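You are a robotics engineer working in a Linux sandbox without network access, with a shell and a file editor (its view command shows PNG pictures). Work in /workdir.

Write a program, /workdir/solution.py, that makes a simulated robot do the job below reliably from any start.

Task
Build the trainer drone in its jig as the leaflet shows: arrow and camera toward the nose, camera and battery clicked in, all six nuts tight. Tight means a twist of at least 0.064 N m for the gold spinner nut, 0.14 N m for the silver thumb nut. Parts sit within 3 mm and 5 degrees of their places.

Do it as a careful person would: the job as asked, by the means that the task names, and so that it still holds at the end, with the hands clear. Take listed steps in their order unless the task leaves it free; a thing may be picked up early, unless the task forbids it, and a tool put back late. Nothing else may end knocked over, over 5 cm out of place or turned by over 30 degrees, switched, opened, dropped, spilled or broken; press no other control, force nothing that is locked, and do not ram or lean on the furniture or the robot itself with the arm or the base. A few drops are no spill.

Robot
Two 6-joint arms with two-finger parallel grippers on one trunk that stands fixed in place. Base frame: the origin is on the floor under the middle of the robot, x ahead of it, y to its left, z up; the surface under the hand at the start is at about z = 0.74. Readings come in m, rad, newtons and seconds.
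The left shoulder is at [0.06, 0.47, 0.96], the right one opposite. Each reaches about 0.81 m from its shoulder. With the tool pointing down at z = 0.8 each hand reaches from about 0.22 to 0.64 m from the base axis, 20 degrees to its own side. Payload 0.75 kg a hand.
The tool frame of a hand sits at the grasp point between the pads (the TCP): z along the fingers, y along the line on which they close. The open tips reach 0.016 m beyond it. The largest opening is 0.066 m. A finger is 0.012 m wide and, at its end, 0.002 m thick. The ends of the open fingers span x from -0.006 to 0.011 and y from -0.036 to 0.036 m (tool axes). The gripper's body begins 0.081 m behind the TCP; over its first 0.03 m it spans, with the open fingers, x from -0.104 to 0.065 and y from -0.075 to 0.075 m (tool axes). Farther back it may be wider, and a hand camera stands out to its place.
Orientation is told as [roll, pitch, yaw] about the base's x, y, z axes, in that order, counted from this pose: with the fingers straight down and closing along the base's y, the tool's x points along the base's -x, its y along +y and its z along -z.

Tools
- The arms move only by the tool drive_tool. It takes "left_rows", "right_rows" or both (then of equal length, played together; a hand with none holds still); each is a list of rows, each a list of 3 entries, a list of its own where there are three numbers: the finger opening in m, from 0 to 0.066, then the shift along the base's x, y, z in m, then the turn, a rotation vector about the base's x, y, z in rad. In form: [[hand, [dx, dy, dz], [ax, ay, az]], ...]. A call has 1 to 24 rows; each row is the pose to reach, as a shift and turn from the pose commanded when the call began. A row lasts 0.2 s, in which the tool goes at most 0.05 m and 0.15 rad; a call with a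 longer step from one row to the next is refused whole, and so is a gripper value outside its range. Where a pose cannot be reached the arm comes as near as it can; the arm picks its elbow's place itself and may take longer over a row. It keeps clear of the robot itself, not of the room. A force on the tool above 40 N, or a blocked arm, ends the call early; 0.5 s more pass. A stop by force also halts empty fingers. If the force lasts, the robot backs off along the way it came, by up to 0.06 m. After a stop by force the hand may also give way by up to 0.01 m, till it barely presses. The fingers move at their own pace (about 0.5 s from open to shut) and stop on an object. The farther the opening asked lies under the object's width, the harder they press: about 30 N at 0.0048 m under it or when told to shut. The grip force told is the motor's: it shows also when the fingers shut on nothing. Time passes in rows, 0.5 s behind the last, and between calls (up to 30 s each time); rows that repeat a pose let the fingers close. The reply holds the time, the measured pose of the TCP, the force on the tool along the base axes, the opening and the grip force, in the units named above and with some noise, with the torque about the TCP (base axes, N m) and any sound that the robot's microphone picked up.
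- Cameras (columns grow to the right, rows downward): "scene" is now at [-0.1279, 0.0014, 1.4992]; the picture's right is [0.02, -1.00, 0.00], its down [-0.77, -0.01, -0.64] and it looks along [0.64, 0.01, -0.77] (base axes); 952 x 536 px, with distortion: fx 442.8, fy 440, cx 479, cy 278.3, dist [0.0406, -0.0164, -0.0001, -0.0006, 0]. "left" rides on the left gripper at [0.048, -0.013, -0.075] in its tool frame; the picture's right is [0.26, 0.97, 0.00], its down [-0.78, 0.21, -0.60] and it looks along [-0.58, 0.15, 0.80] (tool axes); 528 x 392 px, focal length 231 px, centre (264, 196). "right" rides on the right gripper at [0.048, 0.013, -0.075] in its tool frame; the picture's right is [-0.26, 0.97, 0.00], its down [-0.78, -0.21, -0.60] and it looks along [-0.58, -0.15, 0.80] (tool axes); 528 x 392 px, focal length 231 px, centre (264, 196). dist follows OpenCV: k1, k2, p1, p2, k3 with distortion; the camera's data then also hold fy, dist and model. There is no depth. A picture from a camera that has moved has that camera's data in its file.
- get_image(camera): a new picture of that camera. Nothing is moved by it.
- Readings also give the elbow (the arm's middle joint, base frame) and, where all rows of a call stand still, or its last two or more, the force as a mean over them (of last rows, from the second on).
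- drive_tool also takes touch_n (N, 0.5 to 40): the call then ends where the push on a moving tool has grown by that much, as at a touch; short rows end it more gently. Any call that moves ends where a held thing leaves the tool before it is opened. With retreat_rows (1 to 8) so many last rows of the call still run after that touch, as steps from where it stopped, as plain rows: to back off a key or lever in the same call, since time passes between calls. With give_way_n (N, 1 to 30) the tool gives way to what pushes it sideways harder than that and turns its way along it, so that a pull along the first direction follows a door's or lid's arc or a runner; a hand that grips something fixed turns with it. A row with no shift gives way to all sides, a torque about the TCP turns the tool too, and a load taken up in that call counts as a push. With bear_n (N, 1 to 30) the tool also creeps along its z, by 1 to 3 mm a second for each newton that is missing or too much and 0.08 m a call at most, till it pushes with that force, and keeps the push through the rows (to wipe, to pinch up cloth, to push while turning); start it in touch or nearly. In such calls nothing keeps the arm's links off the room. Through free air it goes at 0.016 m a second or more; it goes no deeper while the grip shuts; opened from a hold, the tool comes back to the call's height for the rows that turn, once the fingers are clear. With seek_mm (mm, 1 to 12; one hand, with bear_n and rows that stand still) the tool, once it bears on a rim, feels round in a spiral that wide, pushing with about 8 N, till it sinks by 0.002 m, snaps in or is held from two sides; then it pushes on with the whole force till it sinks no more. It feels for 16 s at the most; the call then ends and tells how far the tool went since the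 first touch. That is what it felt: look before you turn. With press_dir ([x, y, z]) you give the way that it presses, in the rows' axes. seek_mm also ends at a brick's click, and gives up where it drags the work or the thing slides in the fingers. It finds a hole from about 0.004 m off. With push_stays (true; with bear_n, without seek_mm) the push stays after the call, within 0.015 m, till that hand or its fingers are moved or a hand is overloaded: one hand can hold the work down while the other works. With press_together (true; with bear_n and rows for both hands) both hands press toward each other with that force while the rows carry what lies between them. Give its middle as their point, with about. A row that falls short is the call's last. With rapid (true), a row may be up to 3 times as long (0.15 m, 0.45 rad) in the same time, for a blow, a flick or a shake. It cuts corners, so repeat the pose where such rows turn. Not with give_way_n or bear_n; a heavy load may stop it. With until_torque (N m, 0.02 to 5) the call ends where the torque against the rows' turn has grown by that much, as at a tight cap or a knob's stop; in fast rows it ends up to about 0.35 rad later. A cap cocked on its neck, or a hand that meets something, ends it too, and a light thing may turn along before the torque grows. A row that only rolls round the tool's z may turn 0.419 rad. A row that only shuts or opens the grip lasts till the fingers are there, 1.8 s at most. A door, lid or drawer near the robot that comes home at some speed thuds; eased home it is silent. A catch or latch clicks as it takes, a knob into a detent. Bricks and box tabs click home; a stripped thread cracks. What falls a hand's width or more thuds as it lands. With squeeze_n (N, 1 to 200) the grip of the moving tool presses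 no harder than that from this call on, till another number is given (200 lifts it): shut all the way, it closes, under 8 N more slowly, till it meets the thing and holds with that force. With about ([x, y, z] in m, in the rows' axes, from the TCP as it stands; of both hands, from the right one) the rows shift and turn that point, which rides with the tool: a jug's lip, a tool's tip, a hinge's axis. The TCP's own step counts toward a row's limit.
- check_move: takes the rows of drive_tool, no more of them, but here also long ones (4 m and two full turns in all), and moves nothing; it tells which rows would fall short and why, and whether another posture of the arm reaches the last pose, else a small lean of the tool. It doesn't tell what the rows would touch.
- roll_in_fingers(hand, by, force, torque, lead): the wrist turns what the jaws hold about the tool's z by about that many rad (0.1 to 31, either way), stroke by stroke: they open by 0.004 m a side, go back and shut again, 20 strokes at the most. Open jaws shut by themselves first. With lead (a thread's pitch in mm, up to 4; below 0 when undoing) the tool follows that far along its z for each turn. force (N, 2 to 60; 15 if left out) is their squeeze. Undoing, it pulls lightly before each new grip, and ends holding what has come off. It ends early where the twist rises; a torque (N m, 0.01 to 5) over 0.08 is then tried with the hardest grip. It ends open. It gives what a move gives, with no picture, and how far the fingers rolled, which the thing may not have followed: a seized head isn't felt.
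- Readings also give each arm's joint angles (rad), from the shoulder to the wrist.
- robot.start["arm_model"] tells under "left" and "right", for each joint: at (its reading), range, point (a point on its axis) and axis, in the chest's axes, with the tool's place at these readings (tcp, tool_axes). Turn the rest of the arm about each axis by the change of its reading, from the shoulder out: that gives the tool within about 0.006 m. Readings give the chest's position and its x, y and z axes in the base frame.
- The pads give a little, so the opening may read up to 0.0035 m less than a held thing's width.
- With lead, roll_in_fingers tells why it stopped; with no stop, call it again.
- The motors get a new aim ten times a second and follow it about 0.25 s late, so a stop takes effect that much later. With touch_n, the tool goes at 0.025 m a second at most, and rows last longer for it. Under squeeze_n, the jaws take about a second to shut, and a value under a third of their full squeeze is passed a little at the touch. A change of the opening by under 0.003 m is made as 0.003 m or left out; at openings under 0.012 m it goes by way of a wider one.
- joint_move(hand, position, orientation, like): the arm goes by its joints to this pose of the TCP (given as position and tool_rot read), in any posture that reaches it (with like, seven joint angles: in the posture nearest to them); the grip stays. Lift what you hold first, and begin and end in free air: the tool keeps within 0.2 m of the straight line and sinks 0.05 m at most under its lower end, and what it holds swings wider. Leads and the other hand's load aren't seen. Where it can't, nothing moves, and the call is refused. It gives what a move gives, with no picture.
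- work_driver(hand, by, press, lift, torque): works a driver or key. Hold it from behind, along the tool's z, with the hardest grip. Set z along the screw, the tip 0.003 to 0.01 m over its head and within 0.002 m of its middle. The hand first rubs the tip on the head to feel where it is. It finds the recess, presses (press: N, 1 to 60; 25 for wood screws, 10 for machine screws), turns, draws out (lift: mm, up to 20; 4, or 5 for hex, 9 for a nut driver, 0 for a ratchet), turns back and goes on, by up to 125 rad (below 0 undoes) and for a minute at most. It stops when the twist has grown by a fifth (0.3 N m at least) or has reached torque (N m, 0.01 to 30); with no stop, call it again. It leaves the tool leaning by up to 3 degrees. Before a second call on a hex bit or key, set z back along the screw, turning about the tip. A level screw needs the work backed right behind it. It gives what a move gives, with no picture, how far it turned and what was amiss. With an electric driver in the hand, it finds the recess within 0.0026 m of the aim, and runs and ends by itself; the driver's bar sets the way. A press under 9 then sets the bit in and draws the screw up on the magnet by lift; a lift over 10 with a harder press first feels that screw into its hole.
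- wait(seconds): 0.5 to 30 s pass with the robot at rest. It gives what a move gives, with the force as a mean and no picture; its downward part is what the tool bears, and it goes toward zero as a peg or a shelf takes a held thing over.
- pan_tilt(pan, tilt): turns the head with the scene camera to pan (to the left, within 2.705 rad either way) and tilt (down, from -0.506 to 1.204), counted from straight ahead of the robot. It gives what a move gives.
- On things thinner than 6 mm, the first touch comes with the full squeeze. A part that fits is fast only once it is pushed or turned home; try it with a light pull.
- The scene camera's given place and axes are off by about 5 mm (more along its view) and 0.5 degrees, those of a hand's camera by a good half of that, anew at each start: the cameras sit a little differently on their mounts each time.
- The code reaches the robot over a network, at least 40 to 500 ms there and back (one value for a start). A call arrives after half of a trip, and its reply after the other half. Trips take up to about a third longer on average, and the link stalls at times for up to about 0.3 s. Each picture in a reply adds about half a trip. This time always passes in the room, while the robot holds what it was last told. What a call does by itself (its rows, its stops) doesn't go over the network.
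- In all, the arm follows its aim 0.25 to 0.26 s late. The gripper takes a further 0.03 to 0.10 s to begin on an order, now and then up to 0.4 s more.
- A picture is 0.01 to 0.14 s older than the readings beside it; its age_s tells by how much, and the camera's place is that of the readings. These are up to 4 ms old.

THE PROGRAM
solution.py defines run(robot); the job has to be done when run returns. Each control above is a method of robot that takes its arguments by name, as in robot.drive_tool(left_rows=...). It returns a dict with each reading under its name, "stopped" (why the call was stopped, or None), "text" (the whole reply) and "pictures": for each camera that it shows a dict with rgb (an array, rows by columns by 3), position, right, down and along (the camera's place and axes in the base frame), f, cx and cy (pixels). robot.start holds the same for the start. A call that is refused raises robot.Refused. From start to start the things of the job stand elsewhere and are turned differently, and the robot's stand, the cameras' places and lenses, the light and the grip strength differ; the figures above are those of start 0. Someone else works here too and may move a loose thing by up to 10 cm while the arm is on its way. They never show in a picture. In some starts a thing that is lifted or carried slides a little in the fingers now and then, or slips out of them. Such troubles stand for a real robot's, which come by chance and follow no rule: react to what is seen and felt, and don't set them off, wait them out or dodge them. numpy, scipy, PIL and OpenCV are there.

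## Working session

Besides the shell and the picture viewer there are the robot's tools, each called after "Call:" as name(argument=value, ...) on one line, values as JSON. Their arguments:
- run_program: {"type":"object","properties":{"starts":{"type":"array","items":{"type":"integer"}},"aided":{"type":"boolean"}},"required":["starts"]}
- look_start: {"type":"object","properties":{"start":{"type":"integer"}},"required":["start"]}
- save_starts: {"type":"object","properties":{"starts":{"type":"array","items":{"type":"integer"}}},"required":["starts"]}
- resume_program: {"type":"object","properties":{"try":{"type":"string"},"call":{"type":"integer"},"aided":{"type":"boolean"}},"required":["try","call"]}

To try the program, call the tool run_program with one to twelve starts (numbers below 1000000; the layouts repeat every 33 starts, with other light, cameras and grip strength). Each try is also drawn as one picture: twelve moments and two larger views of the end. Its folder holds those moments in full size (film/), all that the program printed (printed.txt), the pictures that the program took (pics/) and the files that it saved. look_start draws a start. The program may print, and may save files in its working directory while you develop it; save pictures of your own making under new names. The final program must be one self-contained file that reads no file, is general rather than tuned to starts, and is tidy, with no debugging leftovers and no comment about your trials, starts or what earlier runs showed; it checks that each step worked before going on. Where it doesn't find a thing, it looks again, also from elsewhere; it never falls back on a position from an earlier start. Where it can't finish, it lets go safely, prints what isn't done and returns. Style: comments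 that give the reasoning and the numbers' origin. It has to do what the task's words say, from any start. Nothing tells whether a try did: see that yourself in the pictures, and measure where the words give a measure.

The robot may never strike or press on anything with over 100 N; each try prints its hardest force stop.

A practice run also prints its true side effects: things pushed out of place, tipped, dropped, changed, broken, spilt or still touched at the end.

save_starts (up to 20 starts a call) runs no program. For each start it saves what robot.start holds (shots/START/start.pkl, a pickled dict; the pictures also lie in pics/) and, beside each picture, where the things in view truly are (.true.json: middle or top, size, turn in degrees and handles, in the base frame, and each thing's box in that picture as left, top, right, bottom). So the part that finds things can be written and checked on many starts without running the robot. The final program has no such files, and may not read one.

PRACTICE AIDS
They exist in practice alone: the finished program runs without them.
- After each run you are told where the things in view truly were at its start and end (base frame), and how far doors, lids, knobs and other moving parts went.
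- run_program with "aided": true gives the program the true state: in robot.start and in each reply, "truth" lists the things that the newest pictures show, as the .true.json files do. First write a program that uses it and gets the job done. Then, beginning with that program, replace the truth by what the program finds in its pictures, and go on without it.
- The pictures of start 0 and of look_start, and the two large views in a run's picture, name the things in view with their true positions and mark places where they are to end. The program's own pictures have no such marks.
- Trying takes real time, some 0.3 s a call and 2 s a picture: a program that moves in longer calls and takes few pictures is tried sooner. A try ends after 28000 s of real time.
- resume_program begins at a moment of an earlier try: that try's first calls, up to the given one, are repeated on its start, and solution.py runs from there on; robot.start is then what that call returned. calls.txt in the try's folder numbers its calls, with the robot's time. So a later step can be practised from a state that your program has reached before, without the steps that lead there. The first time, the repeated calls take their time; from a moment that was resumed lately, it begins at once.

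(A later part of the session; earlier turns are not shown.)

```bash
cd /workdir/dev; cat work.py fitter.py
```

```text
from plan import *
#--


def raised(hand, T, level):
    """The joints with the tool lifted to a level, and drawn in as far as the reach demands."""
    inward = unit((SHOULDER[hand.side] - T[:3, 3]) * (1, 1, 0))
    for pull in np.arange(0, 0.15, 0.01) if level > T[2, 3] else ():
        q = hand.joints_for(shifted(T, UP * (level - T[2, 3]) + pull * inward))
        if reachable(q):
            return q
    return hand.joints_for(T)


def clearance(hand, room, path):
    """How high the hand and its load pass over things along a path of joint angles."""
    tools = np.array([hand.tool_at(q) for q in path])
    points = hand_at(tools, max(hand.width, hand.opening))
    if hand.load:
        shape = hand.load.kind.shape
        load = apply(hand.load.T, np.vstack([shape.a, (shape.a + shape.b) / 2, shape.core]))
        points = np.hstack([points, load @ tools[:, :3, :3].transpose(0, 2, 1) + tools[:, None, :3, 3]])
    return room.headroom(points, 10).min()


def route(hand, room, goal):
    """A way to a pose: straight up, across at the lowest level that clears all by 25 mm, and straight down."""
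    start, best, path = hand.T, -np.inf, None
    for level in TABLE + np.arange(0.05, 0.34, 0.02):
        up, over = raised(hand, start, level), raised(hand, goal, level)
        across = hand.swing(over, up)
        free = clearance(hand, room, np.vstack([up, across]))
        if free > best:
            best, path = free, [hand.line(hand.tool_at(up), 0.15), across, hand.line(goal, 0.15, hand.tool_at(over))]
        if free > 0.025:
            break
    return np.vstack(path)


def arrow_way(board, shots):
    """The board's pose, turned so that its white arrow and sockets lie where the pictures show them."""
    ways = [Part(BOARD, board.T @ pose(rot_z(k * math.pi / 2))) for k in range(4)]
    log('   arrow', np.array([way.painted(shots) for way in ways]))  #D
    return max(ways, key=lambda way: way.painted(shots)).T


class Worker(Bench):
    """Carries parts about the bench."""

    def bodies(self, *but):
        return [(DISC, part.T) if part.kind in PROPS and part in self.built else part.body for part in self.things if part not in but]

    def room(self, *but):
        return Room(self.bodies(*but))

    def around(self, part):
        return nearby([other for other in self.things if other is not part], part.middle, 0.08)

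    def nearest(self, point):
        return min(self.hands, key=lambda hand: norm(point - SHOULDER[hand.side]))

    def lift(self, hand):
        """Goes straight up. In free air the hand also learns anew which pose it was last told."""
        hand.go(hand.tool_at(raised(hand, hand.T, hand.T[2, 3] + HOVER)), 0.06)

    def rest(self, hands):
        for hand in hands:
            if np.abs(hand.q - park(hand)).max() > 0.1:
                hand.follow(route(hand, self.room(), hand.tool_at(park(hand))))

    def travel(self, hand, goal):
        self.rest(other for other in self.hands if other is not hand)
        if hand.doubt > 3:
            self.lift(hand)
        hand.follow(route(hand, self.room(), goal))

    def overlook(self, hand, point, distance, headings=(0.5, -0.5)):
        """Pictures of a point from above, from its two sides."""
        room, shots, hand.opening = self.room(), [], WIDEST
        for heading in headings:
            for d in distance + np.arange(0, 0.16, 0.02):
                q = outlook(hand, point, d, tool_turn(bearing(hand, point) + heading, 0), (264 + 150 * heading, 80), TABLE)
                if q is not None and clearance(hand, room, [q]) > 0.025:
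                    self.travel(hand, hand.tool_at(q))
                    shots.append(hand.look())
                    break
        return shots

    def inspect(self, hand, part):
        """Measures a loose part closely."""
        kind, others = part.kind, self.around(part)
        shots = self.overlook(hand, part.middle, max(0.15, 2.5 * kind.shape.radius))
        seen = look_for(kind, shots, [part.T[:3, :3]] + kind.rests * (len(kind.rests) > 1), part.T, 0.01, others, (0, 0.004))
        level, tilt = kind.levelled(seen.T)
        log('inspect', kind.name, show(inv(part.T) @ seen.T), seen.match, 'foot', seen.foot * 1e3, 'tilt', math.degrees(tilt), 'at', seen.middle)  #D
        if tilt < 0.2 and shots:
            level = fit(shots, kind.shape, level, others, [0.003] * 3 + [0.002, 0.002, 0.05], (4, 3, 2))[0]
            flat = Part(kind, level, agreement(shots, kind, level, others))
            log('   flat', flat.match, 'foot', flat.foot * 1e3)  #D
            seen = flat if flat.match > seen.match - 0.03 else seen
        for shot in shots: note('inspect ' + kind.name, shot, [seen.body], others)  #D
        if seen.match < kind.sure - 0.1 or any(seen.clashes(other) for other in self.built):
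            self.lose(part)
        seen.T = shifted(seen.T, max(0, -seen.foot) * UP)
        part.T, part.match, part.inspected = arrow_way(seen, shots) if kind is BOARD else seen.T, seen.match, True

    def lose(self, part):
        for parts in (self.loose, self.built):
            if part in parts:
                parts.remove(part)
        self.last_seen[part.kind] = part.middle
        raise Trouble(f'the {part.kind.name} is not where it should be')

    def search(self, kind):
        """Looks for a missing part round where it was last seen, and then all over the bench."""
        wanted = self.missing(kind)
        if kind in self.last_seen:
            point = self.last_seen.pop(kind) * (1, 1, 0) + TABLE * UP
            shots = self.overlook(self.nearest(point), point, 0.28, (0.6, 0, -0.6))
            for shot in shots: note('search ' + kind.name, shot, [], [])  #D
            for aloft in (False, True):
                if self.missing(kind) == wanted:
                    self.take_stock([kind], shots, shots, point[:2], 0.17, aloft)
        for stagger in (0.03, -0.03):
            if self.missing(kind) == wanted:
                self.rest(self.hands)
                self.survey(stagger)
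        log('search', kind.name, wanted, '->', self.missing(kind), [(p.middle.round(3), round(p.match, 2)) for p in self.loose if p.kind is kind])  #D
        if self.missing(kind) == wanted:
            raise Trouble(f'the {kind.name} is nowhere to be seen')

    def take(self, hand, part, grip):
        """Picks a part up, looking at it twice more on the way down."""
        kind, grips, others = part.kind, grips_of(part.kind), self.around(part)
        hold, width, first, shots = grips.T[grip], grips.width[grip], part.T, []

        def look():
            shots.append(hand.look())
            part.T, match, length = fit(shots, kind.shape, part.T, others, [1.5 * MM, 1.5 * MM, MM, 0.003, 0.003, 0.02], (4, 3, 2), prior=first)
            log('refit', show(inv(first) @ part.T), match, length, agreement(shots[-1:], kind, part.T, others), part.match)  #D
            note('refit ' + kind.name, shots[-1], [part.body], others)  #D
            if agreement(shots[-1:], kind, part.T, others) < 0.45 * part.match:
                raise Trouble(f'the {kind.name} has moved')

        # Should this try fail, the next one is to prefer another grip.
        self.penalty[kind] = self.penalty.get(kind, 0.0) + 0.4 * grips.like(grip)
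        hand.opening = min(WIDEST, width + 0.03)
        self.travel(hand, shifted(part.T @ hold, HOVER * UP))
        look()
        room = self.room(part)
        # A finger on a propeller has to come down near the hub, where the blade is low, and is aimed before it touches.
        spares = (0.006,) if kind in PROPS and grips.cost[grip] < ROUGH else (0.018, 0.013, 0.008)
        above = 4 * MM * UP * (kind in PROPS)
        hand.opening = min(WIDEST, width + next((spare for spare in spares if room.headroom(
            hand_at([part.T @ hold], width + spare), 3)[0] > -0.5 * MM), spares[-1]))
        hand.go(shifted(part.T @ hold, above), 0.06, free=kind in PROPS)
        look()
        if hand.settle(shifted(part.T @ hold, above)) > 5 * MM:
            raise Trouble(f'the fingers do not get round the {kind.name}')
        if kind in PROPS:
            hand.go(shifted(part.T @ hold, -2 * MM * UP), 0.03, free=False)
        log('grasp miss', show(inv(part.T @ hold) @ hand.T))  #D
        hand.send([0.0] * 5, squeeze_n=16 if kind in PROPS else 200)
        log('closed', hand.width * 1e3, 'of', width * 1e3, show(inv(part.T @ hold) @ hand.T))  #D
        if not hand.grips(width):
            raise Trouble(f'the fingers missed the {kind.name}')
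        # The fingers draw the part to the middle between them.
        held = inv(hand.T) @ part.T
        held[1, 3] -= apply(held, grips.centre[grip])[1]
        self.loose.remove(part)
        hand.load, hand.expected, hand.held_width = Part(kind, held), held, hand.width
        hand.go(shifted(hand.T, HOVER * UP), 0.06, free=False)
        self.weigh_up(hand, hand.look())

    def weigh_up(self, hand, shot):
        """Measures how the load lies in the fingers. It turns most easily about the line on which they close."""
        load, view, fingers = hand.load, shot.bare(hand.mount), [(shot.fingers, np.eye(4))]
        if not hand.grips(hand.held_width):
            raise Trouble(f'the {load.kind.name} has slipped out')
        tight = np.array([0.7 * MM, 0.3 * MM, 0.7 * MM, 0.005, 0.008, 0.015])
        loose = np.array([2 * MM, 0.5 * MM, 2 * MM, 0.06, 0.08, 0.08])

        def best(starts, sd, reaches):
            return max((fit([view], load.kind.shape, T, fingers, sd, reaches, 200, pivot=apply(inv(T), PAD))[:2] for T in starts),
                       key=lambda found: found[1])

        def slid(angles, shifts=((0, 0, 0),)):
            return [shifted(turned(hand.expected, rot_y(angle), PAD), np.array(shift) * MM) for angle in angles for shift in shifts]

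        T, match = best([hand.expected], tight, (4, 3, 2))
        d = lambda T: show(pose(T[:3, :3] @ hand.expected[:3, :3].T, apply(T @ inv(hand.expected), PAD) - PAD))  #D
        log('in hand', d(T), match, hand.width * 1e3)  #D
        # Wider searches, each made only if the match has fallen far enough, and believed only if it gains enough.
        if load.kind in PROPS:
            searches = [(0.02, 0.0, [hand.expected @ pose(rot_z(yaw)) for yaw in np.arange(-0.4, 0.41, 0.1)], loose, (8, 5, 3, 2))]
        else:
            searches = [(0.02, 0.02, slid((-0.14, -0.08, -0.04, 0.04, 0.08, 0.14)), tight * (1, 1, 1, 2, 3, 2), (6, 3, 2))]
        searches.append((0.12, 0.07, slid(np.arange(-0.6, 0.61, 0.15), [(0, 0, 0), (0, 0, 5), (4, 0, 0), (-4, 0, 0)]), loose, (9, 5, 3, 2)))
        for fall, gain, starts, sd, reaches in searches:
            if match < load.match - fall:
                found, better = best(starts, sd, reaches)
                log('   slid', d(found), better)  #D
                if better > match + gain:
                    T, match, hand.expected = found, better, found
        note('held ' + load.kind.name, view, [(load.kind.shape, T)], fingers)  #D
        load.T, load.match = T, match

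    def easiest(self, hand, places):
        """Of some places for the load, each a pose and a cost, the one that suits the way in which it is held."""
        tools = np.array([T for T, _ in places]) @ inv(hand.load.T)
        above = tools + np.outer(np.r_[UP, 0], [0, 0, 0, 0.03])
        cost = np.maximum(strain(hand, tools), strain(hand, above)) + [cost for _, cost in places]
        k = np.argsort(cost)[:100]
        cost[k] += np.minimum(5, crowding(self.room(), tools[k], np.full(len(k), hand.width)))
        k = k[cost[k].argmin()]
        if not np.isfinite(cost[k]):
            raise Trouble(f'the {hand.load.kind.name} cannot be brought there as it is held')
        return places[k][0]

    def let_go(self, hand):
        hand.send([hand.width + 0.012] * 3)
        hand.load = None

    def set_down(self, hand, goal):
        """Lowers the load until the bench bears it, 3 mm past where it should touch."""
        load = hand.load
        self.travel(hand, shifted(goal, 0.025 * UP) @ inv(load.T))
        self.weigh_up(hand, hand.look())
        goal = self.easiest(hand, [(goal, 0)])
        hand.go(shifted(goal, -0.003 * UP) @ inv(load.T), 0.04, free=False)
        log('set down', show(inv(goal) @ hand.T @ load.T))  #D
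        self.let_go(hand)
        self.loose.append(Part(load.kind, goal))
        self.lift(hand)

    def put_aside(self, hand):
        """Sets the load down on a free spot: as it usually lies if the grip allows that, or else as it is held."""
        load, room = hand.load, self.room()
        places = resting_places(load.kind, room, self.jig, load.kind.rests)
        held = (hand.T @ load.T)[:3, :3]
        self.set_down(hand, self.easiest(hand, places + [
            (load.kind.resting(rot_z(yaw_of(T)) @ held, apply(T, load.kind.shape.middle)[:2]), 3 + cost) for T, cost in places]))

    def recover(self):
        """After a mishap: lifts the hands clear, sets down what they still hold, and notes where the rest was lost."""
        for hand in self.hands:
            if hand.load and not hand.grips(hand.held_width):
                self.last_seen[hand.load.kind], hand.load = apply(hand.T, PAD), None
            if not hand.load and hand.opening < hand.width + 0.004:
                self.let_go(hand)
            if clearance(hand, self.room(), [hand.q]) < 0.03 or hand.doubt > 3:
                self.lift(hand)
            if hand.load:
                self.put_aside(hand)
from work import *
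#--


class Search:
    """Where a hole may yet be, given that the pictures place it to a millimetre and that it was not under past tries."""

    def __init__(self):
        steps = np.arange(-16, 17) * 0.25 * MM
        self.places = np.stack(np.meshgrid(steps, steps), -1)
        self.odds = (1 + (norm(self.places) / (1.5 * MM)) ** 2) ** -2.5

    def aim(self):
        # The hand lands within about 0.7 mm of its aim.
        return np.r_[self.places.reshape(-1, 2)[cv2.GaussianBlur(self.odds, (0, 0), 3).argmax()], 0]

    def rule_out(self, aim, end):
        """A blocked tip slides from about its aim to where it ends, and the hole was not on that way."""
        for place, share in ((aim, 0.55), ((aim + end) / 2, 0.45), (end, 0.55)):
            self.odds = self.odds * (1 - share * np.exp(-(norm(self.places - place[:2]) / MM) ** 4))


def sideways(jig, seat):
    """The way in which a motor moves when its arm swivels on its pins, which have a few degrees of play."""
    return unit(np.cross(UP, (seat - jig)[:3, 3]))


class Fitter(Worker):
    """Fits a part that is in the hand into the drone."""

    def host(self, kind, seat):
        if kind.host:
            return next(part for part in self.things if part.kind is kind.host)
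        return min((part for part in self.built if part.kind in ARMS), key=lambda part: norm(part.middle - seat[:3, 3]))

    def seat_on_host(self, kind, seat):
        """A seat of the leaflet, moved along with the part that locates it."""
        host = self.host(kind, seat)
        drawn = [T for other, place in seats_in(self.jig) if other is host.kind for T in alike(other, place)] or [self.jig]
        return host.T @ inv(min(drawn, key=lambda T: abs(T - host.T).sum())) @ seat

    def unseat(self, part):
        self.built.remove(part)
        self.loose.append(part)
        self.last_carried = part

    def joined(self, parts):
        """Several parts as one shape in the jig's frame."""
        return Shape([solid for part in parts for solid in moved(part.kind.shape.solids, inv(self.jig) @ part.T)])

    def frame(self, but=None):
        """The jig and what is built in it, without the propellers, which spin, and their nuts."""
        return self.joined(part for part in self.fixtures[:1] + self.built if part is not but and part.kind.host or part.kind is JIG)

    def locate_frame(self, shots, site, error):
        """How the frame appears shifted round a site from the hand's present posture."""
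        T, match, length = fit(shots, self.frame(), error @ self.jig, [], [1.5 * MM, 1.5 * MM, MM] + [0.003] * 3, (5, 3, 2), 400,
                               prior=self.jig, pivot=apply(inv(self.jig), site))
        log('frame', show(pose((T @ inv(self.jig))[:3, :3], apply(T @ inv(self.jig), site) - site)), match, length)  #D
        return T @ inv(self.jig)

    def locate(self, shot, host, site, error):
        """The same for one part of the frame, which has some play in it."""
        error = self.locate_frame([shot], site, error)
        others = [(part.kind.shape, error @ part.T) for part in self.fixtures[:1] + self.built if part is not host]
        sd = [0.4 * MM, 0.4 * MM, 0.1 * MM, 0.001, 0.001, 0.008 if host.kind in ARMS else 0.004]
        H, match, length = fit([shot], host.kind.shape, error @ host.T, others, sd, (3, 2), pivot=host.kind.mates.mean(0))
        log('host', show(inv(error @ host.T) @ H), match, length)  #D
        load = shot.hand.load  #D
        note('sight', shot, ([(load.kind.shape, shot.tool @ load.T)] if load else []) + [(host.kind.shape, H)], others + [(shot.fingers, shot.tool)])  #D
        return H @ inv(host.T)

    def sight(self, hand, host, error):
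        """Looks at the load and at the part that takes it."""
        shot, load = hand.look(), hand.load
        self.weigh_up(hand, shot)
        if load.match < 0.3:
            raise Trouble(f'the {load.kind.name} has turned in the fingers')
        shot.covered = shot.covered | cv2.dilate(shot.mask([(load.kind.shape, shot.tool @ load.T)]), np.ones((5, 5), np.uint8))
        return self.locate(shot, host, apply(shot.tool @ load.T, load.kind.marks.mean(0)), error)

    def engage(self, hand, seat):
        """Pecks with the load until it goes onto its pins or between its walls. Returns the seat as the hand sees it.

        Each peck is aimed some 9 mm past the first touch, so that the soft arm presses with a few newtons if blocked.
        """
        load, search, error = hand.load, Search(), np.eye(4)
        kind, host = load.kind, self.host(load.kind, seat)

        def tool(height, aside=0):
            return shifted(error @ seat, height * UP + aside) @ inv(load.T)

        def offset():
            return apply(hand.T @ load.T, kind.mates) - apply(error @ seat, kind.mates)

        self.travel(hand, tool(kind.entry + 0.015))
        error = self.sight(hand, host, error)
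        self.easiest(hand, [(seat, 0)])
        hand.go(tool(kind.entry + 0.004), 0.05)
        error = self.sight(hand, host, error)
        for attempt in range(24):
            aside = search.aim()
            above, below = tool(kind.entry + 0.004, aside), tool(max(kind.entry - 0.009, -0.003), aside)
            hand.follow(np.vstack([hand.line(above, 0.04), hand.line(below, 0.03, above)]), free=False)
            log('peck', attempt, aside[:2] * 1e3, offset().ravel().round(4) * 1e3)  #D
            if offset()[:, 2].max() < kind.inside or attempt % 4 == 3:
                error = self.sight(hand, host, error)
                log('seen', offset().ravel().round(4) * 1e3)  #D
                if offset()[:, 2].max() < kind.inside:
                    return error @ seat
            search.rule_out(aside, offset().mean(0))
        raise Trouble(f'the {kind.name} does not go in')

    def insert(self, hand, seat):
        """Takes the load home and lets it go. The camera and the battery are pressed ever harder until they click."""
        load, hand.clicked = hand.load, False
        kind = load.kind
        seat = self.easiest(hand, [(T, gap(T, seat)[1]) for T in alike(kind, seat)])
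        seen = self.engage(hand, seat)
        mark(self, 'engaged')  #D
        if kind in CLICKING:
            for newtons in (12, 16, 20, 24, 28):
                if not hand.clicked:
                    hand.bear(newtons)
            hand.bear(1)
            if not hand.clicked:
                raise Trouble(f'the {kind.name} does not click in')
        elif kind in PROPS:
            hand.go(shifted(hand.T, (seen - hand.T @ load.T)[2, 3] * UP), 0.04, free=False)
        elif kind.entry > 0.006:
            hand.go(shifted(seen, -0.003 * UP) @ inv(load.T), 0.04, free=False)
        log('down', show(inv(seen) @ hand.T @ load.T))  #D
        self.let_go(hand)
        return Part(kind, seat)

    def pictures_of(self, hand, point, distance, shape):
        """Two pictures of a point of the drone, their cameras placed so that they agree on a shape in the jig's frame."""
        shots = self.overlook(hand, point, distance)
        for shot in shots:
            T = fit([shot], shape, self.jig, [], [2 * MM] * 3 + [0.005] * 3, (5, 3, 2), 400, pivot=apply(inv(self.jig), point))[0]
            shot.T = self.jig @ inv(T) @ shot.T
        return shots

    def measure(self, hand, part):
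        """Looks at a built part from two sides. Returns its best fit in its seat, its best fit at all, and the pictures."""
        kind, seat, frame = part.kind, part.T, self.frame(part)
        shots, others = self.pictures_of(hand, part.middle, max(0.15, 2.2 * kind.shape.radius), frame), [(frame, self.jig)]
        starts, play = [seat], 0.7 * MM
        if kind in PROPS:
            spun = (fit(shots, kind.shape, seat @ pose(rot_z(yaw)), others, [2 * MM, 2 * MM, MM, 0.01, 0.01, 0.2], (8, 4), 100)
                    for yaw in np.radians(np.arange(0, 120, 8)))
            seat = pose(rot_z(yaw_of(max(spun, key=lambda found: found[1])[0])), seat[:3, 3])
        if kind in ARMS:
            starts = [turned(seat, rot_z(yaw), apply(seat, kind.mates.mean(0))) for yaw in (0, 0.03, -0.03)]
        elif not kind.host:
            starts, play = [shifted(seat, aside * MM * sideways(self.jig, seat)) for aside in (0, 3.5, -3.5)], 1.5 * MM
        seated = max((fit(shots, kind.shape, T, others, [play, play, 0.1 * MM, 0.001, 0.001, 0.03], (4, 3, 2), pivot=kind.mates.mean(0))
                      for T in starts), key=lambda found: found[1])
        free = max((fit(shots, kind.shape, shifted(seated[0], lift * UP), others, [3 * MM] * 3 + [0.06] * 3, (8, 5, 3, 2))
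                    for lift in np.linspace(0, kind.entry, 3)), key=lambda found: found[1])
        log('PLACED', kind.name, show(inv(seat) @ seated[0]), seated[1], 'free', show(inv(seat) @ free[0]), free[1])  #D
        for shot in shots: note('check ' + kind.name, shot, [(kind.shape, seated[0]), (kind.shape, free[0])], others)  #D
        return Part(kind, *seated[:2]), Part(kind, *free[:2]), shots

    def check(self, hand, part):
        """Makes sure that a part sits in its place; if not, it counts as loose again."""
        kind = part.kind
        seated, free, shots = self.measure(hand, part)
        if max(seated.match, free.match) < 0.3:
            self.lose(part)
        off = norm(apply(free.T, kind.mates) - apply(seated.T, kind.mates)).max()
        askew = free.match > seated.match + 0.03 and off > 2.5 * MM
        if askew or kind is BOARD and gap(arrow_way(seated, shots), seated.T)[1] > 1:
            part.T = free.T
            self.unseat(part)
            raise Trouble(f'the {kind.name} does not sit right')
        part.T = seated.T
        if not kind.host:
            self.swivel(self.host(kind, part.T), part.T[:3, 3])

    def swivel(self, arm, point):
        """Notes that a motor arm has turned on its pins so that its shaft stands under a point."""
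        pins = apply(arm.T, arm.kind.mates.mean(0))
        arm.T = turned(arm.T, rot_z(math.atan2(*(point - pins)[1::-1]) - yaw_of(arm.T)), pins)
```

```bash
cd /workdir/dev; cat bench.py plan.py
```

```text
from calib import *
#--


class Part:
    """A thing at pose T. Once built in, it has the number of its step."""

    inspected, step, tight, free_twists = False, None, False, []

    def __init__(self, kind, T, match=1.0):
        self.kind, self.T, self.match = kind, T, match

    @property
    def body(self):
        return self.kind.shape, self.T

    @property
    def middle(self):
        return apply(self.T, self.kind.shape.middle)

    @property
    def foot(self):
        """How high its lowest corner is above the table."""
        return apply(self.T, np.vstack([self.kind.shape.a, self.kind.shape.b]))[:, 2].min() - TABLE

    def painted(self, views):
        """How well the colours seen all over it suit its paints, each paint counting alike."""
        scores = []
        for view in views:
            uv = view.pixels(apply(self.T, self.kind.shape.core))
            grid = np.stack(np.meshgrid(*(np.linspace(a, b, 50) for a, b in zip(uv.min(0), uv.max(0)))), -1)
            paints = view.cast([self.body], grid.reshape(-1, 2))[3]
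            suit, shown = likeness(view.colours(grid).reshape(-1, 3), paints), view.shows(grid).ravel()
            scores += [suit[shown & (paints == paint)].mean() for paint in set(paints[shown]) - {UNKNOWN}]
        return np.mean(scores or [0])

    def sunk_in(self, other, depth):
        """The share of this part that lies deeper than depth in another."""
        if norm(self.middle - other.middle) > self.kind.shape.radius + other.kind.shape.radius:
            return 0.0
        return (other.kind.shape.distance(apply(inv(other.T) @ self.T, self.kind.shape.core)) < -depth).mean()

    def clashes(self, other):
        """Whether two sightings take up the same room, so that one of them is false."""
        if other.kind not in KIT or self.kind not in KIT:
            return self.sunk_in(other, 1.5 * MM) > 0.4
        twins = self.kind is other.kind and norm(self.middle - other.middle) < 0.3 * self.kind.shape.radius
        return twins or max(self.sunk_in(other, -1.5 * MM), other.sunk_in(self, -1.5 * MM)) > 0.3


def nearby(parts, point, radius):
    return [part.body for part in parts if norm(part.middle - point) < radius + part.kind.shape.radius]


def best_views(views, kind, T, count):
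    """The views that show most of a part, and largest."""
    points, middle = apply(T, kind.shape.core), apply(T, kind.shape.middle)
    worth = np.array([v.shows(v.pixels(points)).mean() ** 2 * v.f / norm(v.eye - middle) for v in views])
    return [views[i] for i in np.argsort(-worth)[:count] if worth[i] > 0.35 * worth.max()]


def slid(T, kind, view, lift):
    """A pose moved along a view's line of sight, so that it lies higher by lift and looks much the same."""
    ray = view.eye - apply(T, kind.shape.middle)
    return shifted(T, ray * lift / ray[2])


def leeway(kind, raised=False):
    """How far a lying part may be from a guess: flat on the table, unless it may lie on other things."""
    return np.array([0.01, 0.01, 0.008, 0.12, 0.12, 0.2]) if kind.slants or raised else FLAT


def agreement(views, kind, T, others):
    """How well a pose matches in each view, allowing for the millimetre or two by which the views disagree."""
    fits = [fit([view], kind.shape, T, others, [0.0015] * 3 + [0.02] * 3, (3, 2), 150) for view in views]
    return sum(match * length for _, match, length in fits) / max(1e-6, sum(length for _, _, length in fits))


def look_for(kind, views, turns, near, span, others, lifts=(0,)):
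    """The best fit of a kind that lies within span of a sighting, and higher than that by one of the lifts."""
    views = best_views(views, kind, near, 3)
    middle = apply(near, kind.shape.middle)
    patch = views[0].cropped(middle, span + 1.2 * kind.shape.radius) if views else None
    if patch is None:
        return Part(kind, near, 0.0)
    finder, sd = Finder(patch), leeway(kind, len(lifts) > 1)
    lift = middle[2] - apply(kind.resting(near[:3, :3]), kind.shape.middle)[2]
    guesses = [guess for R in turns for guess in finder.guesses(kind, R, middle[:2], span + 0.8 * kind.shape.radius, 4, lift)]
    guesses = [near] + [T for _, T in sorted(guesses, key=lambda guess: -guess[0])
                        if norm(apply(T, kind.shape.middle) - middle) < 1.5 * span + 0.3 * kind.shape.radius][:4]
    fits = sorted((fit(views[:1], kind.shape, T, others, sd, (5, 2), 150) for T in guesses), key=lambda x: -x[1])
    found = []
    for T, match, _ in fits[:3]:
        if match > 0.85 * fits[0][1] and all(gap(T, part.T)[1] > 0.3 for part in found):
            T = max((fit(views, kind.shape, slid(T, kind, views[0], dz), others, sd, (6, 3), 100) for dz in lifts),
                    key=lambda x: x[1])[0]
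            found.append(Part(kind, T, agreement(views, kind, T, others)))
    return max(found, key=lambda part: part.match, default=Part(kind, near, 0.0))


def recognise(kind, wanted, finder, views, turns, centre, span, known, aloft):
    """Spots parts of a kind in one picture, checks them in the others, and returns the best that are new.

    aloft: they may have fallen onto the drone.
    """
    parts = [part for part in known if part.kind in KIT]
    fixtures = [part for part in known if part.kind not in KIT]
    apart = 0.5 if kind.shape.radius > 0.05 else 9
    guesses = sorted((guess for R in turns for guess in finder.guesses(kind, R, centre, span, 4 * wanted + 2, apart=apart)),
                     key=lambda guess: -guess[0])
    sightings = []
    for _, T in guesses[:4 * wanted + 4]:
        T, match, _ = fit([finder.view], kind.shape, T, nearby(parts, T[:3, 3], 0.1), leeway(kind), (4, 2), 150)
        if match > 0.3 and not any(Part(kind, T).clashes(other) for other in parts):
            sightings.append(Part(kind, T, match))
    tried, checked, found = [], [], []
    for seen in sorted(sightings, key=lambda part: -part.match):
        sure = sum(part.match > kind.sure + 0.05 for part in checked) >= wanted
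        if sure or len(tried) > 2 * wanted or any(seen.clashes(other) for other in tried + checked):
            continue
        beside = any(seen.sunk_in(other, -0.01) > 0 for other in fixtures)
        lifts = np.arange(0, 0.07 if aloft else 0.025 if kind.slants else 0.01 if beside else MM, 0.0075)
        part = look_for(kind, views, turns, seen.T, 0.015, nearby(parts, seen.middle, 0.1), lifts)
        tried.append(seen)
        rivals = [other for other in checked if part.clashes(other)]
        if (part.foot > -(8 if kind.slants else 4) * MM and all(part.match > other.match for other in rivals)
                and not any(part.clashes(other) for other in known)):
            checked = [other for other in checked if other not in rivals] + [part]
    return sorted((part for part in checked if part.match > kind.sure), key=lambda part: -part.match)[:wanted]


def scene_view(robot):
    picture = robot.get_image(camera='scene')['pictures']['scene']
    return View(picture, table_colour(View(picture, 1.0)))


def spot(kind, view, centre, span, sd):
    """The best fit of a large thing in one picture."""
    fits = [fit([view], kind.shape, T, [], sd, (12, 6, 3, 2)) for _, T in Finder(view).guesses(kind, UPRIGHT[0], centre, span, 5)]
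    T, match, _ = max(fits, key=lambda x: x[1], default=(None, 0, 0))
    return Part(kind, T, match) if match > kind.sure else None


class Bench:
    """What is known of the things on the bench."""

    def __init__(self, robot):
        self.robot, self.hands = robot, [Hand(robot, side) for side in SHOULDER]
        self.fixtures, self.loose, self.built = [], [], []
        self.last_seen, self.penalty, self.last_carried = {}, {}, None

    @property
    def things(self):
        return self.fixtures + self.built + self.loose

    def missing(self, kind):
        return KIT.get(kind, 1) - sum(part.kind is kind for part in self.things)

    def set_up(self):
        """Finds the jig and the leaflet, and calibrates both arms and the scene camera on the jig."""
        for hand in self.hands:
            hand.jump(park(hand))
        for pan, tilt in ((0, 0.9), (0.15, 1.0), (-0.15, 0.8)):
            self.robot.pan_tilt(pan=pan, tilt=tilt)
            scene = scene_view(self.robot)
            seen = spot(JIG, scene, (0.45, 0), (0.3, 0.45), FLAT)
            if seen:
                break
        else:
            raise Trouble('the jig is not to be seen')
        self.jig, _ = calibrate(self.hands, seen.T)
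        self.scene_error = self.jig @ inv(seen.T)
        scene.T = self.scene_error @ scene.T
        leaflet = spot(LEAFLET, scene, (0.8, 0), (0.25, 0.6), [0.03, 0.03, 0.003, 0.01, 0.03, 0.1])
        self.fixtures = [Part(JIG, self.jig)] + [leaflet] * bool(leaflet)

    def sweep(self, hand, stagger=0.0):
        """Pictures from 0.27 m of all of the bench that a hand reaches."""
        s, shots = MIRROR[hand.side], []
        hand.opening = WIDEST
        for x, y in [(x, 0.36) for x in np.arange(0.27, 0.73, 0.09)] + [(0.66, 0.05), (0.38, 0.05), (0.28, 0.05)]:
            q = outlook(hand, np.array([x + stagger, -s * (y + stagger), TABLE]), 0.27, tool_turn(0.2 * s, 0), (264, 70), TABLE + 0.14)
            if q is not None:
                hand.follow(hand.swing(q))
                shots.append(hand.look())
        hand.follow(hand.swing(park(hand)))
        return shots

    def take_stock(self, kinds, pictures, shots, centre, span, aloft=False):
        """Looks through pictures for the missing parts of some kinds, as they usually lie and then as if fallen."""
        for fallen in (False, True):
            for picture in pictures:
                finder = None
                for kind in kinds:
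                    turns = kind.falls if fallen else kind.rests
                    if self.missing(kind) > 0 and turns:
                        finder = finder or Finder(picture)
                        finder.explained = picture.mask([p.body for p in self.things if p.kind in KIT or p.kind is LEAFLET])
                        found = recognise(kind, self.missing(kind), finder, shots, turns, centre, span, self.things, aloft)
                        (self.loose if kind in KIT else self.fixtures).extend(found)

    def survey(self, stagger=0.0):
        shots = [shot for hand in self.hands for shot in self.sweep(hand, stagger)]
        scene = scene_view(self.robot)
        scene.T = self.scene_error @ scene.T
        self.take_stock(list(KIT) + [RACK, PEG_BOARD], [scene] + shots, shots, (0.52, 0), (0.32, 0.72))
from bench import *
#--
HOVER = 0.05
# The jig is screwed to the bench this far behind its front edge. Before that edge stands the robot's own deck.
BENCH_FRONT = 0.243
OWN_DECK = Shape([box(0, 195, -800, 800, 700, 840, BLACK)]), np.eye(4)


def skin(low, high, spacing):
    """Points all over the sides and the first end of a four-sided loft."""
    low, high = np.array(low, float), np.array(high, float)
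    u, v, w = (np.linspace(0, 1, int(length / spacing) + 2) for length in (
        norm(high[1] - high[0]), norm(high[3] - high[0]), norm(high[0] - low[0])))
    u, v, w = (x.reshape(-1, 1) for x in np.meshgrid(u, v, w))
    c = low[:, None] * (1 - w) + high[:, None] * w
    points = (c[0] * (1 - u) + c[1] * u) * (1 - v) + (c[3] * (1 - u) + c[2] * u) * v
    return points[((u % 1 == 0) | (v % 1 == 0) | (w == 0)).ravel()] * MM


def hand_points():
    """Points on the hand in the tool's frame, and with which finger each moves (1, -1, or 0 for none).

    The blocks are the rail, the unused camera, the wrist and the hand's camera, each grown by 3 mm.
    """
    rings = [[(x0, y0, z), (x1, y0, z), (x1, y1, z), (x0, y1, z)] for z, x0, x1, y0, y1 in FINGER_SECTIONS]
    finger = np.vstack([skin(a, b, spacing) for a, b, spacing in zip(rings, rings[1:], (4.5, 7, 9, 10))])
    blocks = np.vstack([skin(*([(x0, -y, z), (x1, -y, z), (x1, y, z), (x0, y, z)] for z in (z0, z1)), spacing)
                        for x0, x1, y, z0, z1, spacing in ((-40, 28, 78, -72, -108, 9), (-107, -52, 24, -78, -133, 9),
                                                           (-38, 38, 33, -108, -200, 20), (34, 62, 26, -61, -89, 9))])
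    sides = np.r_[np.ones(len(finger)), -np.ones(len(finger)), np.zeros(len(blocks))]
    return np.vstack([finger, finger * (1, -1, 1), blocks]).astype(np.float32), sides.astype(np.float32)


HAND, FINGER_SIDE = hand_points()
CORNERS = np.unique((HAND @ np.array([(x, y, z) for x in (-2, -1, -0.3, 0.3, 1, 2) for y in (-0.3, 0.3) for z in (1,)]).T).argmax(0))


def hand_at(tools, openings, some=slice(None)):
    """The hand's points for a stack of tool poses."""
    tools = np.asarray(tools, np.float32)
    spread = np.multiply.outer(np.broadcast_to(openings, len(tools)) / 2, FINGER_SIDE[some]).astype(np.float32)
    return HAND[some] @ tools[:, :3, :3].transpose(0, 2, 1) + tools[:, None, :3, 3] + spread[..., None] * tools[:, None, :3, 1]


class Room:
    """A map of how high things stand on the bench, in cells of 1 mm. Hands come and go from above."""

    CORNER, CELLS = np.array([0.1, -0.8]), np.array([950, 1600])

    def __init__(self, bodies):
        self.maps = {0: np.full(self.CELLS, TABLE, np.float32)}
        for shape, T in bodies + [OWN_DECK]:
            for (low, high, _, _), normals, offsets in zip(shape.solids, shape.normals, shape.offsets):
                corners = apply(T, np.vstack([low, high]))
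                cells = np.rint((corners[:, :2] - self.CORNER) / MM).astype(np.int32)
                (i0, j0), (i1, j1) = np.clip([cells.min(0), cells.max(0) + 1], 0, self.CELLS)
                if i0 == i1 or j0 == j1:
                    continue
                inside = np.zeros((i1 - i0, j1 - j0), np.uint8)
                cv2.fillConvexPoly(inside, cv2.convexHull((cells - (i0, j0))[:, ::-1].astype(np.int32)), 1)
                x, y = np.ogrid[i0:i1, j0:j1]
                x, y, top = x * MM + self.CORNER[0] - T[0, 3], y * MM + self.CORNER[1] - T[1, 3], corners[:, 2].max()
                for n, offset in zip(normals @ T[:3, :3].T, offsets):
                    if n[2] > 0.2:
                        top = np.minimum(top, T[2, 3] + (offset - n[0] * x - n[1] * y) / n[2])
                patch = self.maps[0][i0:i1, j0:j1]
                np.maximum(patch, top * inside, out=patch)

    def headroom(self, points, margin):
        """The least height of each set of points above all that lies within margin (mm) of them."""
        if margin not in self.maps:
            self.maps[margin] = cv2.dilate(self.maps[0], cv2.getStructuringElement(cv2.MORPH_ELLIPSE, (2 * margin + 1,) * 2))
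        i, j = (np.clip((points[..., k] - np.float32(self.CORNER[k] - MM / 2)) * np.float32(1 / MM), 0, self.CELLS[k] - 1)
                .astype(np.int32) for k in (0, 1))
        return (points[..., 2] - self.maps[margin][i, j]).min(-1)


def square_grips(kind):
    """The tool's poses in a part's frame, turned round each hold's closing axis as far as the part leaves room."""
    rows = []
    for centre, axis, width, cost in kind.holds:
        ahead = -UP if abs(axis[2]) < 0.5 else np.array([1.0, 0, 0])
        for angle in np.radians(np.arange(-180, 180, 6)):
            z = rot(axis * angle) @ ahead
            R = np.column_stack([np.cross(axis, z), axis, z])
            if any((lie @ z)[2] < -0.45 for lie in kind.rests + kind.falls if abs(lie[2] @ axis) < 0.5) or z[2] < -0.45:
                rows.append((pose(R, centre - R @ PAD), centre, width, cost))
    T, _, width, _ = (np.array(column) for column in zip(*rows))
    free = np.ones(len(T), bool)
    for first in range(0, len(T), 100):
        points = hand_at(T[first:first + 100], width[first:first + 100] + 6 * MM)
        for ball, normals, offsets in zip(kind.shape.balls, kind.shape.normals, kind.shape.offsets):
            grip, point = np.nonzero(((points - ball[:3].astype(np.float32)) ** 2).sum(-1) < (ball[3] + MM) ** 2)
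            free[first + grip[(points[grip, point] @ normals.T - offsets).max(1) < 0.3 * MM]] = False
    return [row for row, ok in zip(rows, free) if ok]


def hub_grips(kind):
    """A propeller's blades leave no room for a fingertip's whole width, and a sloping blade twists out of a grip.

    So the tool leans, and the low corners of its tips pinch the hub: one on the low side of a blade's root, the
    other in the gap opposite. They stand 3.5 mm over the hub's foot, where the first lies on the blade.
    """
    s, rows = 1 if kind is BLUE_PROP else -1, []
    for blade in (0, 120, 240):
        for aside, cost in ((13, 0.3), (21, 0.0), (28, 0.3)):
            toward = s * rot_z(math.radians(blade - s * aside))[:, 1]
            for lean in np.radians(np.arange(12, 47, 4)):
                z, edge = -toward * math.sin(lean) - UP * math.cos(lean), toward * math.cos(lean) - UP * math.sin(lean)
                for x in (edge, -edge):
                    R = np.column_stack([x, np.cross(z, x), z])
                    pad = (3.5 * UP - 5.3 * edge - 3 * z) * MM
                    rows.append((pose(R, pad - R @ PAD), 5 * MM * UP, 12.6 * MM, cost + 3 * max(0, 0.35 - lean, lean - 0.62)))
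    return rows


def blade_grips(kind):
    """Where the hub is shut in, a blade is pinched edge to edge, far out where it slopes least, to move it clear."""
    s, rows = 1 if kind is BLUE_PROP else -1, []
    for blade in np.radians((0, 120, 240)):
        for lean in np.radians(np.arange(0, 45, 4)):
            for facing in (0, math.pi):
                R = rot_z(blade) @ rot_x(0.1 * s) @ rot_y(-lean) @ DOWN @ rot_z(facing)
                pad = rot_z(blade) @ (46, s, 2.5 + 3 * math.cos(lean) + 5 * math.sin(lean)) * MM
                rows.append((pose(R, pad - R @ PAD), rot_z(blade) @ (46, s, 4.5) * MM, 16.5 * MM, ROUGH + 1))
    return rows


class Grips:
    """All ways to hold a kind: the tool's pose in the part's frame, the point between the pads, the width, a cost."""

    def __init__(self, kind):
        rows = hub_grips(kind) + blade_grips(kind) if kind in PROPS else square_grips(kind)
        self.T, self.centre, self.width, self.cost = (np.array(column) for column in zip(*rows))

    def like(self, grip):
        """Which grips are much the same as one of them."""
        return (norm(self.centre - self.centre[grip]) < 5 * MM) & (norm(self.T[:, :3, 1:3] - self.T[grip, :3, 1:3]).max(1) < 0.25)


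GRIPS = {}


def grips_of(kind):
    if kind not in GRIPS:
        GRIPS[kind] = Grips(kind)
    return GRIPS[kind]


def strain(hand, tools):
    """A cost for how near each pose takes the arm to its limits; infinite beyond them."""
    q = hand.joints_for(tools)
    slack = np.minimum(q - LOWEST, HIGHEST - q) / (0.2, 0.08, 0.35, 0.3, 0.3, 0.15)
    return np.where(reachable(q), (np.maximum(0, 1 - slack) ** 2).sum(-1), np.inf)


def ease(hand, kind, T, exact=False):
    """The cost of each grip on a part at pose T, the things round it aside.

    Where the place has to be exact, it also counts how flat the camera looks at it, and whether the camera shows
    the points that have to fit.
    """
    grips = grips_of(kind)
    tools = T @ grips.T
    cost = np.full(len(tools), np.inf)
    k = np.flatnonzero((tools[:, 2, 2] < -0.5) & (abs(tools[:, 2, 1]) < 0.6) & ((grips.cost < ROUGH) | (not exact)))
    k = k[hand_at(tools[k], grips.width[k], CORNERS)[..., 2].min(1, initial=9) > TABLE - 0.5 * MM]
    tools = tools[k]
    above = tools + np.outer(np.r_[UP, 0], [0, 0, 0, max(HOVER, exact * (kind.entry + 0.015))])
    flat = 1 - unit(tools[:, :3, :3] @ (hand.mount[:3, 3] - PAD))[:, 2]
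    cost[k] = (grips.cost[k] / 2 + (2.0 if exact else 1.3) * np.maximum(strain(hand, tools), strain(hand, above))
               + 1.5 * (1 + tools[:, 2, 2]) + (1.5 if exact else 0.5) * flat)
    if exact:
        seen = ((kind.marks - grips.T[k, None, :3, 3]) @ grips.T[k, :3, :3] - hand.mount[:3, 3]) @ hand.mount[:3, :3]
        u, v = (seen[..., axis] / np.maximum(seen[..., 2], MM) * 231 for axis in (0, 1))
        # The shut fingers fill the picture from 35 px above its middle down, but for the gap between them.
        hidden = (abs(u) > 250) | (v < -185) | ((v > -35 + 0.3 * abs(u)) & (abs(u) > 20))
        cost[k] += 1.2 * hidden.mean(1)
    return cost


def crowding(room, tools, width):
    """A cost for how near the hand, its fingers open by 4 mm a side or shut, comes to things; infinite if it touches."""
    cost = np.zeros(len(tools))
    for first in range(0, len(tools), 100):
        k = slice(first, first + 100)
        points = np.hstack([hand_at(tools[k], width[k] + 8 * MM), hand_at(tools[k], width[k], slice(0, 2 * (FINGER_SIDE > 0).sum(), 2))])
        cost[k] = sum(price * (room.headroom(points, margin) < -0.5 * MM) for margin, price in ((3, 1.0), (6, 0.4), (10, 0.15)))
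        cost[k][room.headroom(points, 1) < -0.5 * MM] = np.inf
    return cost


def cheapest(kind, cost, places, batch=60, most=900):
    """The grip that costs least once the crowding at some places, each a room and the part's pose in it, is added."""
    grips, best, pick = grips_of(kind), np.inf, None
    order = np.argsort(cost)[:most]
    order = order[np.isfinite(cost[order])]
    for first in range(0, len(order), batch):
        k = order[first:first + batch]
        total = cost[k]
        for room, T in places:
            k, total = k[total < best], total[total < best]
            total = total + crowding(room, T @ grips.T[k], grips.width[k])
        if len(k) and total.min() < best:
            best, pick = total.min(), k[total.argmin()]
    return best, pick


class Move:
    """One carry: a hand takes a part with a grip and sets it down at a pose."""

    def __init__(self, cost, hand, grip, goal, final):
        self.cost, self.hand, self.grip, self.goal, self.final = cost, hand, grip, goal, final


def direct(hands, part, seats, room, penalty):
    """The best way to take a part straight to one of its seats."""
    moves = []
    for hand in hands:
        take = ease(hand, part.kind, part.T) + penalty
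        for seat in seats:
            cost, grip = cheapest(part.kind, take + ease(hand, part.kind, seat, True), [(room, part.T), (room, seat)])
            moves.append(Move(cost, hand, grip, seat, True))
    return min(moves, key=lambda move: move.cost)


def resting_places(kind, room, jig, turns, count=10):
    """Free spots of the bench, spread out and as near as may be to where both hands reach, each with a cost."""
    spots = np.stack(np.meshgrid(np.arange(0.26, 0.62, 0.01), np.arange(-0.45, 0.451, 0.01)), -1).reshape(-1, 2)
    far = np.max([norm(spots - shoulder[:2]) for shoulder in SHOULDER.values()], 0)
    # What slips out of the fingers near the bench's edge may end on the floor.
    risk = 1.5 * np.maximum(0, 1 - (spots[:, 0] - jig[0, 3] + BENCH_FRONT) / 0.13) ** 2
    outline = np.vstack([kind.shape.a[::len(kind.shape.a) // 40 + 1], kind.shape.core])
    places = []
    for R in turns:
        lying = np.array([kind.resting(rot_z(yaw) @ R) for yaw in np.radians(np.arange(0, 360, 30 if kind.fold < 2 else 15))])
        free, roomy = np.zeros((2, len(spots), len(lying)), bool)
        for k, T in enumerate(lying):
            points = (apply(T, outline) * (1, 1, 0) + np.pad(spots, ((0, 0), (0, 1)), constant_values=TABLE)[:, None])
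            feet = apply(T, kind.shape.a)
            front = spots[:, 0] + feet[feet[:, 2] < TABLE + 0.5 * MM, 0].min()
            free[:, k] = (room.headroom(points, 6) > -0.5 * MM) & (front > jig[0, 3] - BENCH_FRONT + 0.025)
            roomy[:, k] = room.headroom(points, 20) > -0.5 * MM
        worth = np.where(free.any(1), 0.3 * free.mean(1) + 0.2 * (free & roomy).mean(1) - 3 * far - risk, -np.inf)
        for _ in range(count):
            i = worth.argmax()
            places += [(shifted(T, (*spots[i], 0)), risk[i] + 0.3 * ~ok) for T, ok in zip(lying[free[i]], roomy[i][free[i]])]
            worth[norm(spots - spots[i]) < 0.055] = -np.inf
    return places


# A stop on the way costs time and adds a chance of dropping the part.
STOP = 1.5


def by_relay(hands, part, seats, room, later, jig, penalty):
    """The best first carry of a way that sets the part down, where the later room is free, and takes it up anew."""
    kind, grips = part.kind, grips_of(part.kind)

    def costs(hand, T, exact):
        cost = ease(hand, kind, T, exact)
        k = np.flatnonzero(np.isfinite(cost))
        cost[k] += crowding(room, T @ grips.T[k], grips.width[k])
        return cost

    # Tables of costs by place, hand and grip.
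    take = np.array([costs(hand, part.T, False) + penalty for hand in hands])
    give = np.array([np.min([costs(hand, seat, True) for seat in seats], 0) for hand in hands])
    fallen = all((part.T[2, :3] * R[2]).sum() < 0.7 for R in kind.rests) and kind.fold
    places = resting_places(kind, later, jig, kind.rests + kind.falls * bool(fallen))
    best = Move(np.inf, None, None, None, False)
    if not places:
        return best
    here = np.array([[ease(hand, kind, T) for hand in hands] for T, _ in places], np.float32)
    tight, finish = np.array([cost for _, cost in places]), give
    # What it costs to finish from each grip, with up to two more stops: to turn a part over, or to change hands.
    for _ in range(2):
        onward = (here + finish).min((1, 2)) + tight + STOP
        finish = np.minimum(give, (here + onward[:, None, None]).min(0))
    bounds = (here + take).min((1, 2)) + (here + finish).min((1, 2)) + tight
    for k in np.argsort(bounds):
        if bounds[k] >= best.cost - 0.1:
            break
        T = places[k][0]
        onward = min(cheapest(kind, cost, [(later, T)], most=120)[0] for cost in here[k] + finish) + tight[k]
        for hand, cost in zip(hands, here[k] + take):
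            cost, grip = cheapest(kind, cost, [(later, T)], most=120)
            if cost + onward < best.cost:
                best = Move(cost + onward, hand, grip, T, False)
    return best


def next_move(hands, part, seats, room, jig, penalty):
    straight = direct(hands, part, seats, room, penalty)
    if straight.cost < 3.0:
        return straight
    stop = by_relay(hands, part, seats, room, room, jig, penalty)
    return straight if straight.cost < stop.cost + STOP else stop


def seats_in(jig):
    """The leaflet's steps in their order, each a kind and where it goes. The jig's x runs to the tail."""
    def at(x, y, z, degrees=0):
        return jig @ pose(rot_z(math.radians(degrees)), np.array([x, y, z]) * MM)

    arms, clamp = DECK + PLATE, DECK + PLATE + BAR
    tray, prop = clamp + TUBE, arms + MOTOR
    motors = {d: MOTOR_X * rot_z(math.radians(d))[:2, 0] for d in (45, -45, 135, -135)}
    return ([(BOTTOM, at(0, 0, DECK))]
            + [(GREY_ARM if abs(d) < 90 else RED_ARM, at(0, 0, arms, d)) for d in motors]
            + [(CLAMP_PLATE, at(0, 0, clamp)), (CAMERA, at(SOCKET_X, 0, arms)), (BOARD, at(0, 0, clamp + 2)), (TRAY, at(0, 0, tray))]
            + [(THUMB_NUT, at(x, 0, tray + PLATE)) for x in (STUD_X, -STUD_X)] + [(BATTERY, at(0, 0, tray + PLATE))]
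            + [(BLUE_PROP if d in (45, -135) else WHITE_PROP, at(*xy, prop)) for d, xy in motors.items()]
            + [(SPINNER, at(*xy, prop + HUB)) for xy in motors.values()])


def alike(kind, seat):
    """All poses in which a part does as well as in a seat. A propeller or a nut may be turned anyhow."""
    count = kind.fold if kind.fold in (1, 2) else 24
    return [seat @ pose(rot_z(2 * math.pi * k / count)) for k in range(count)]
```

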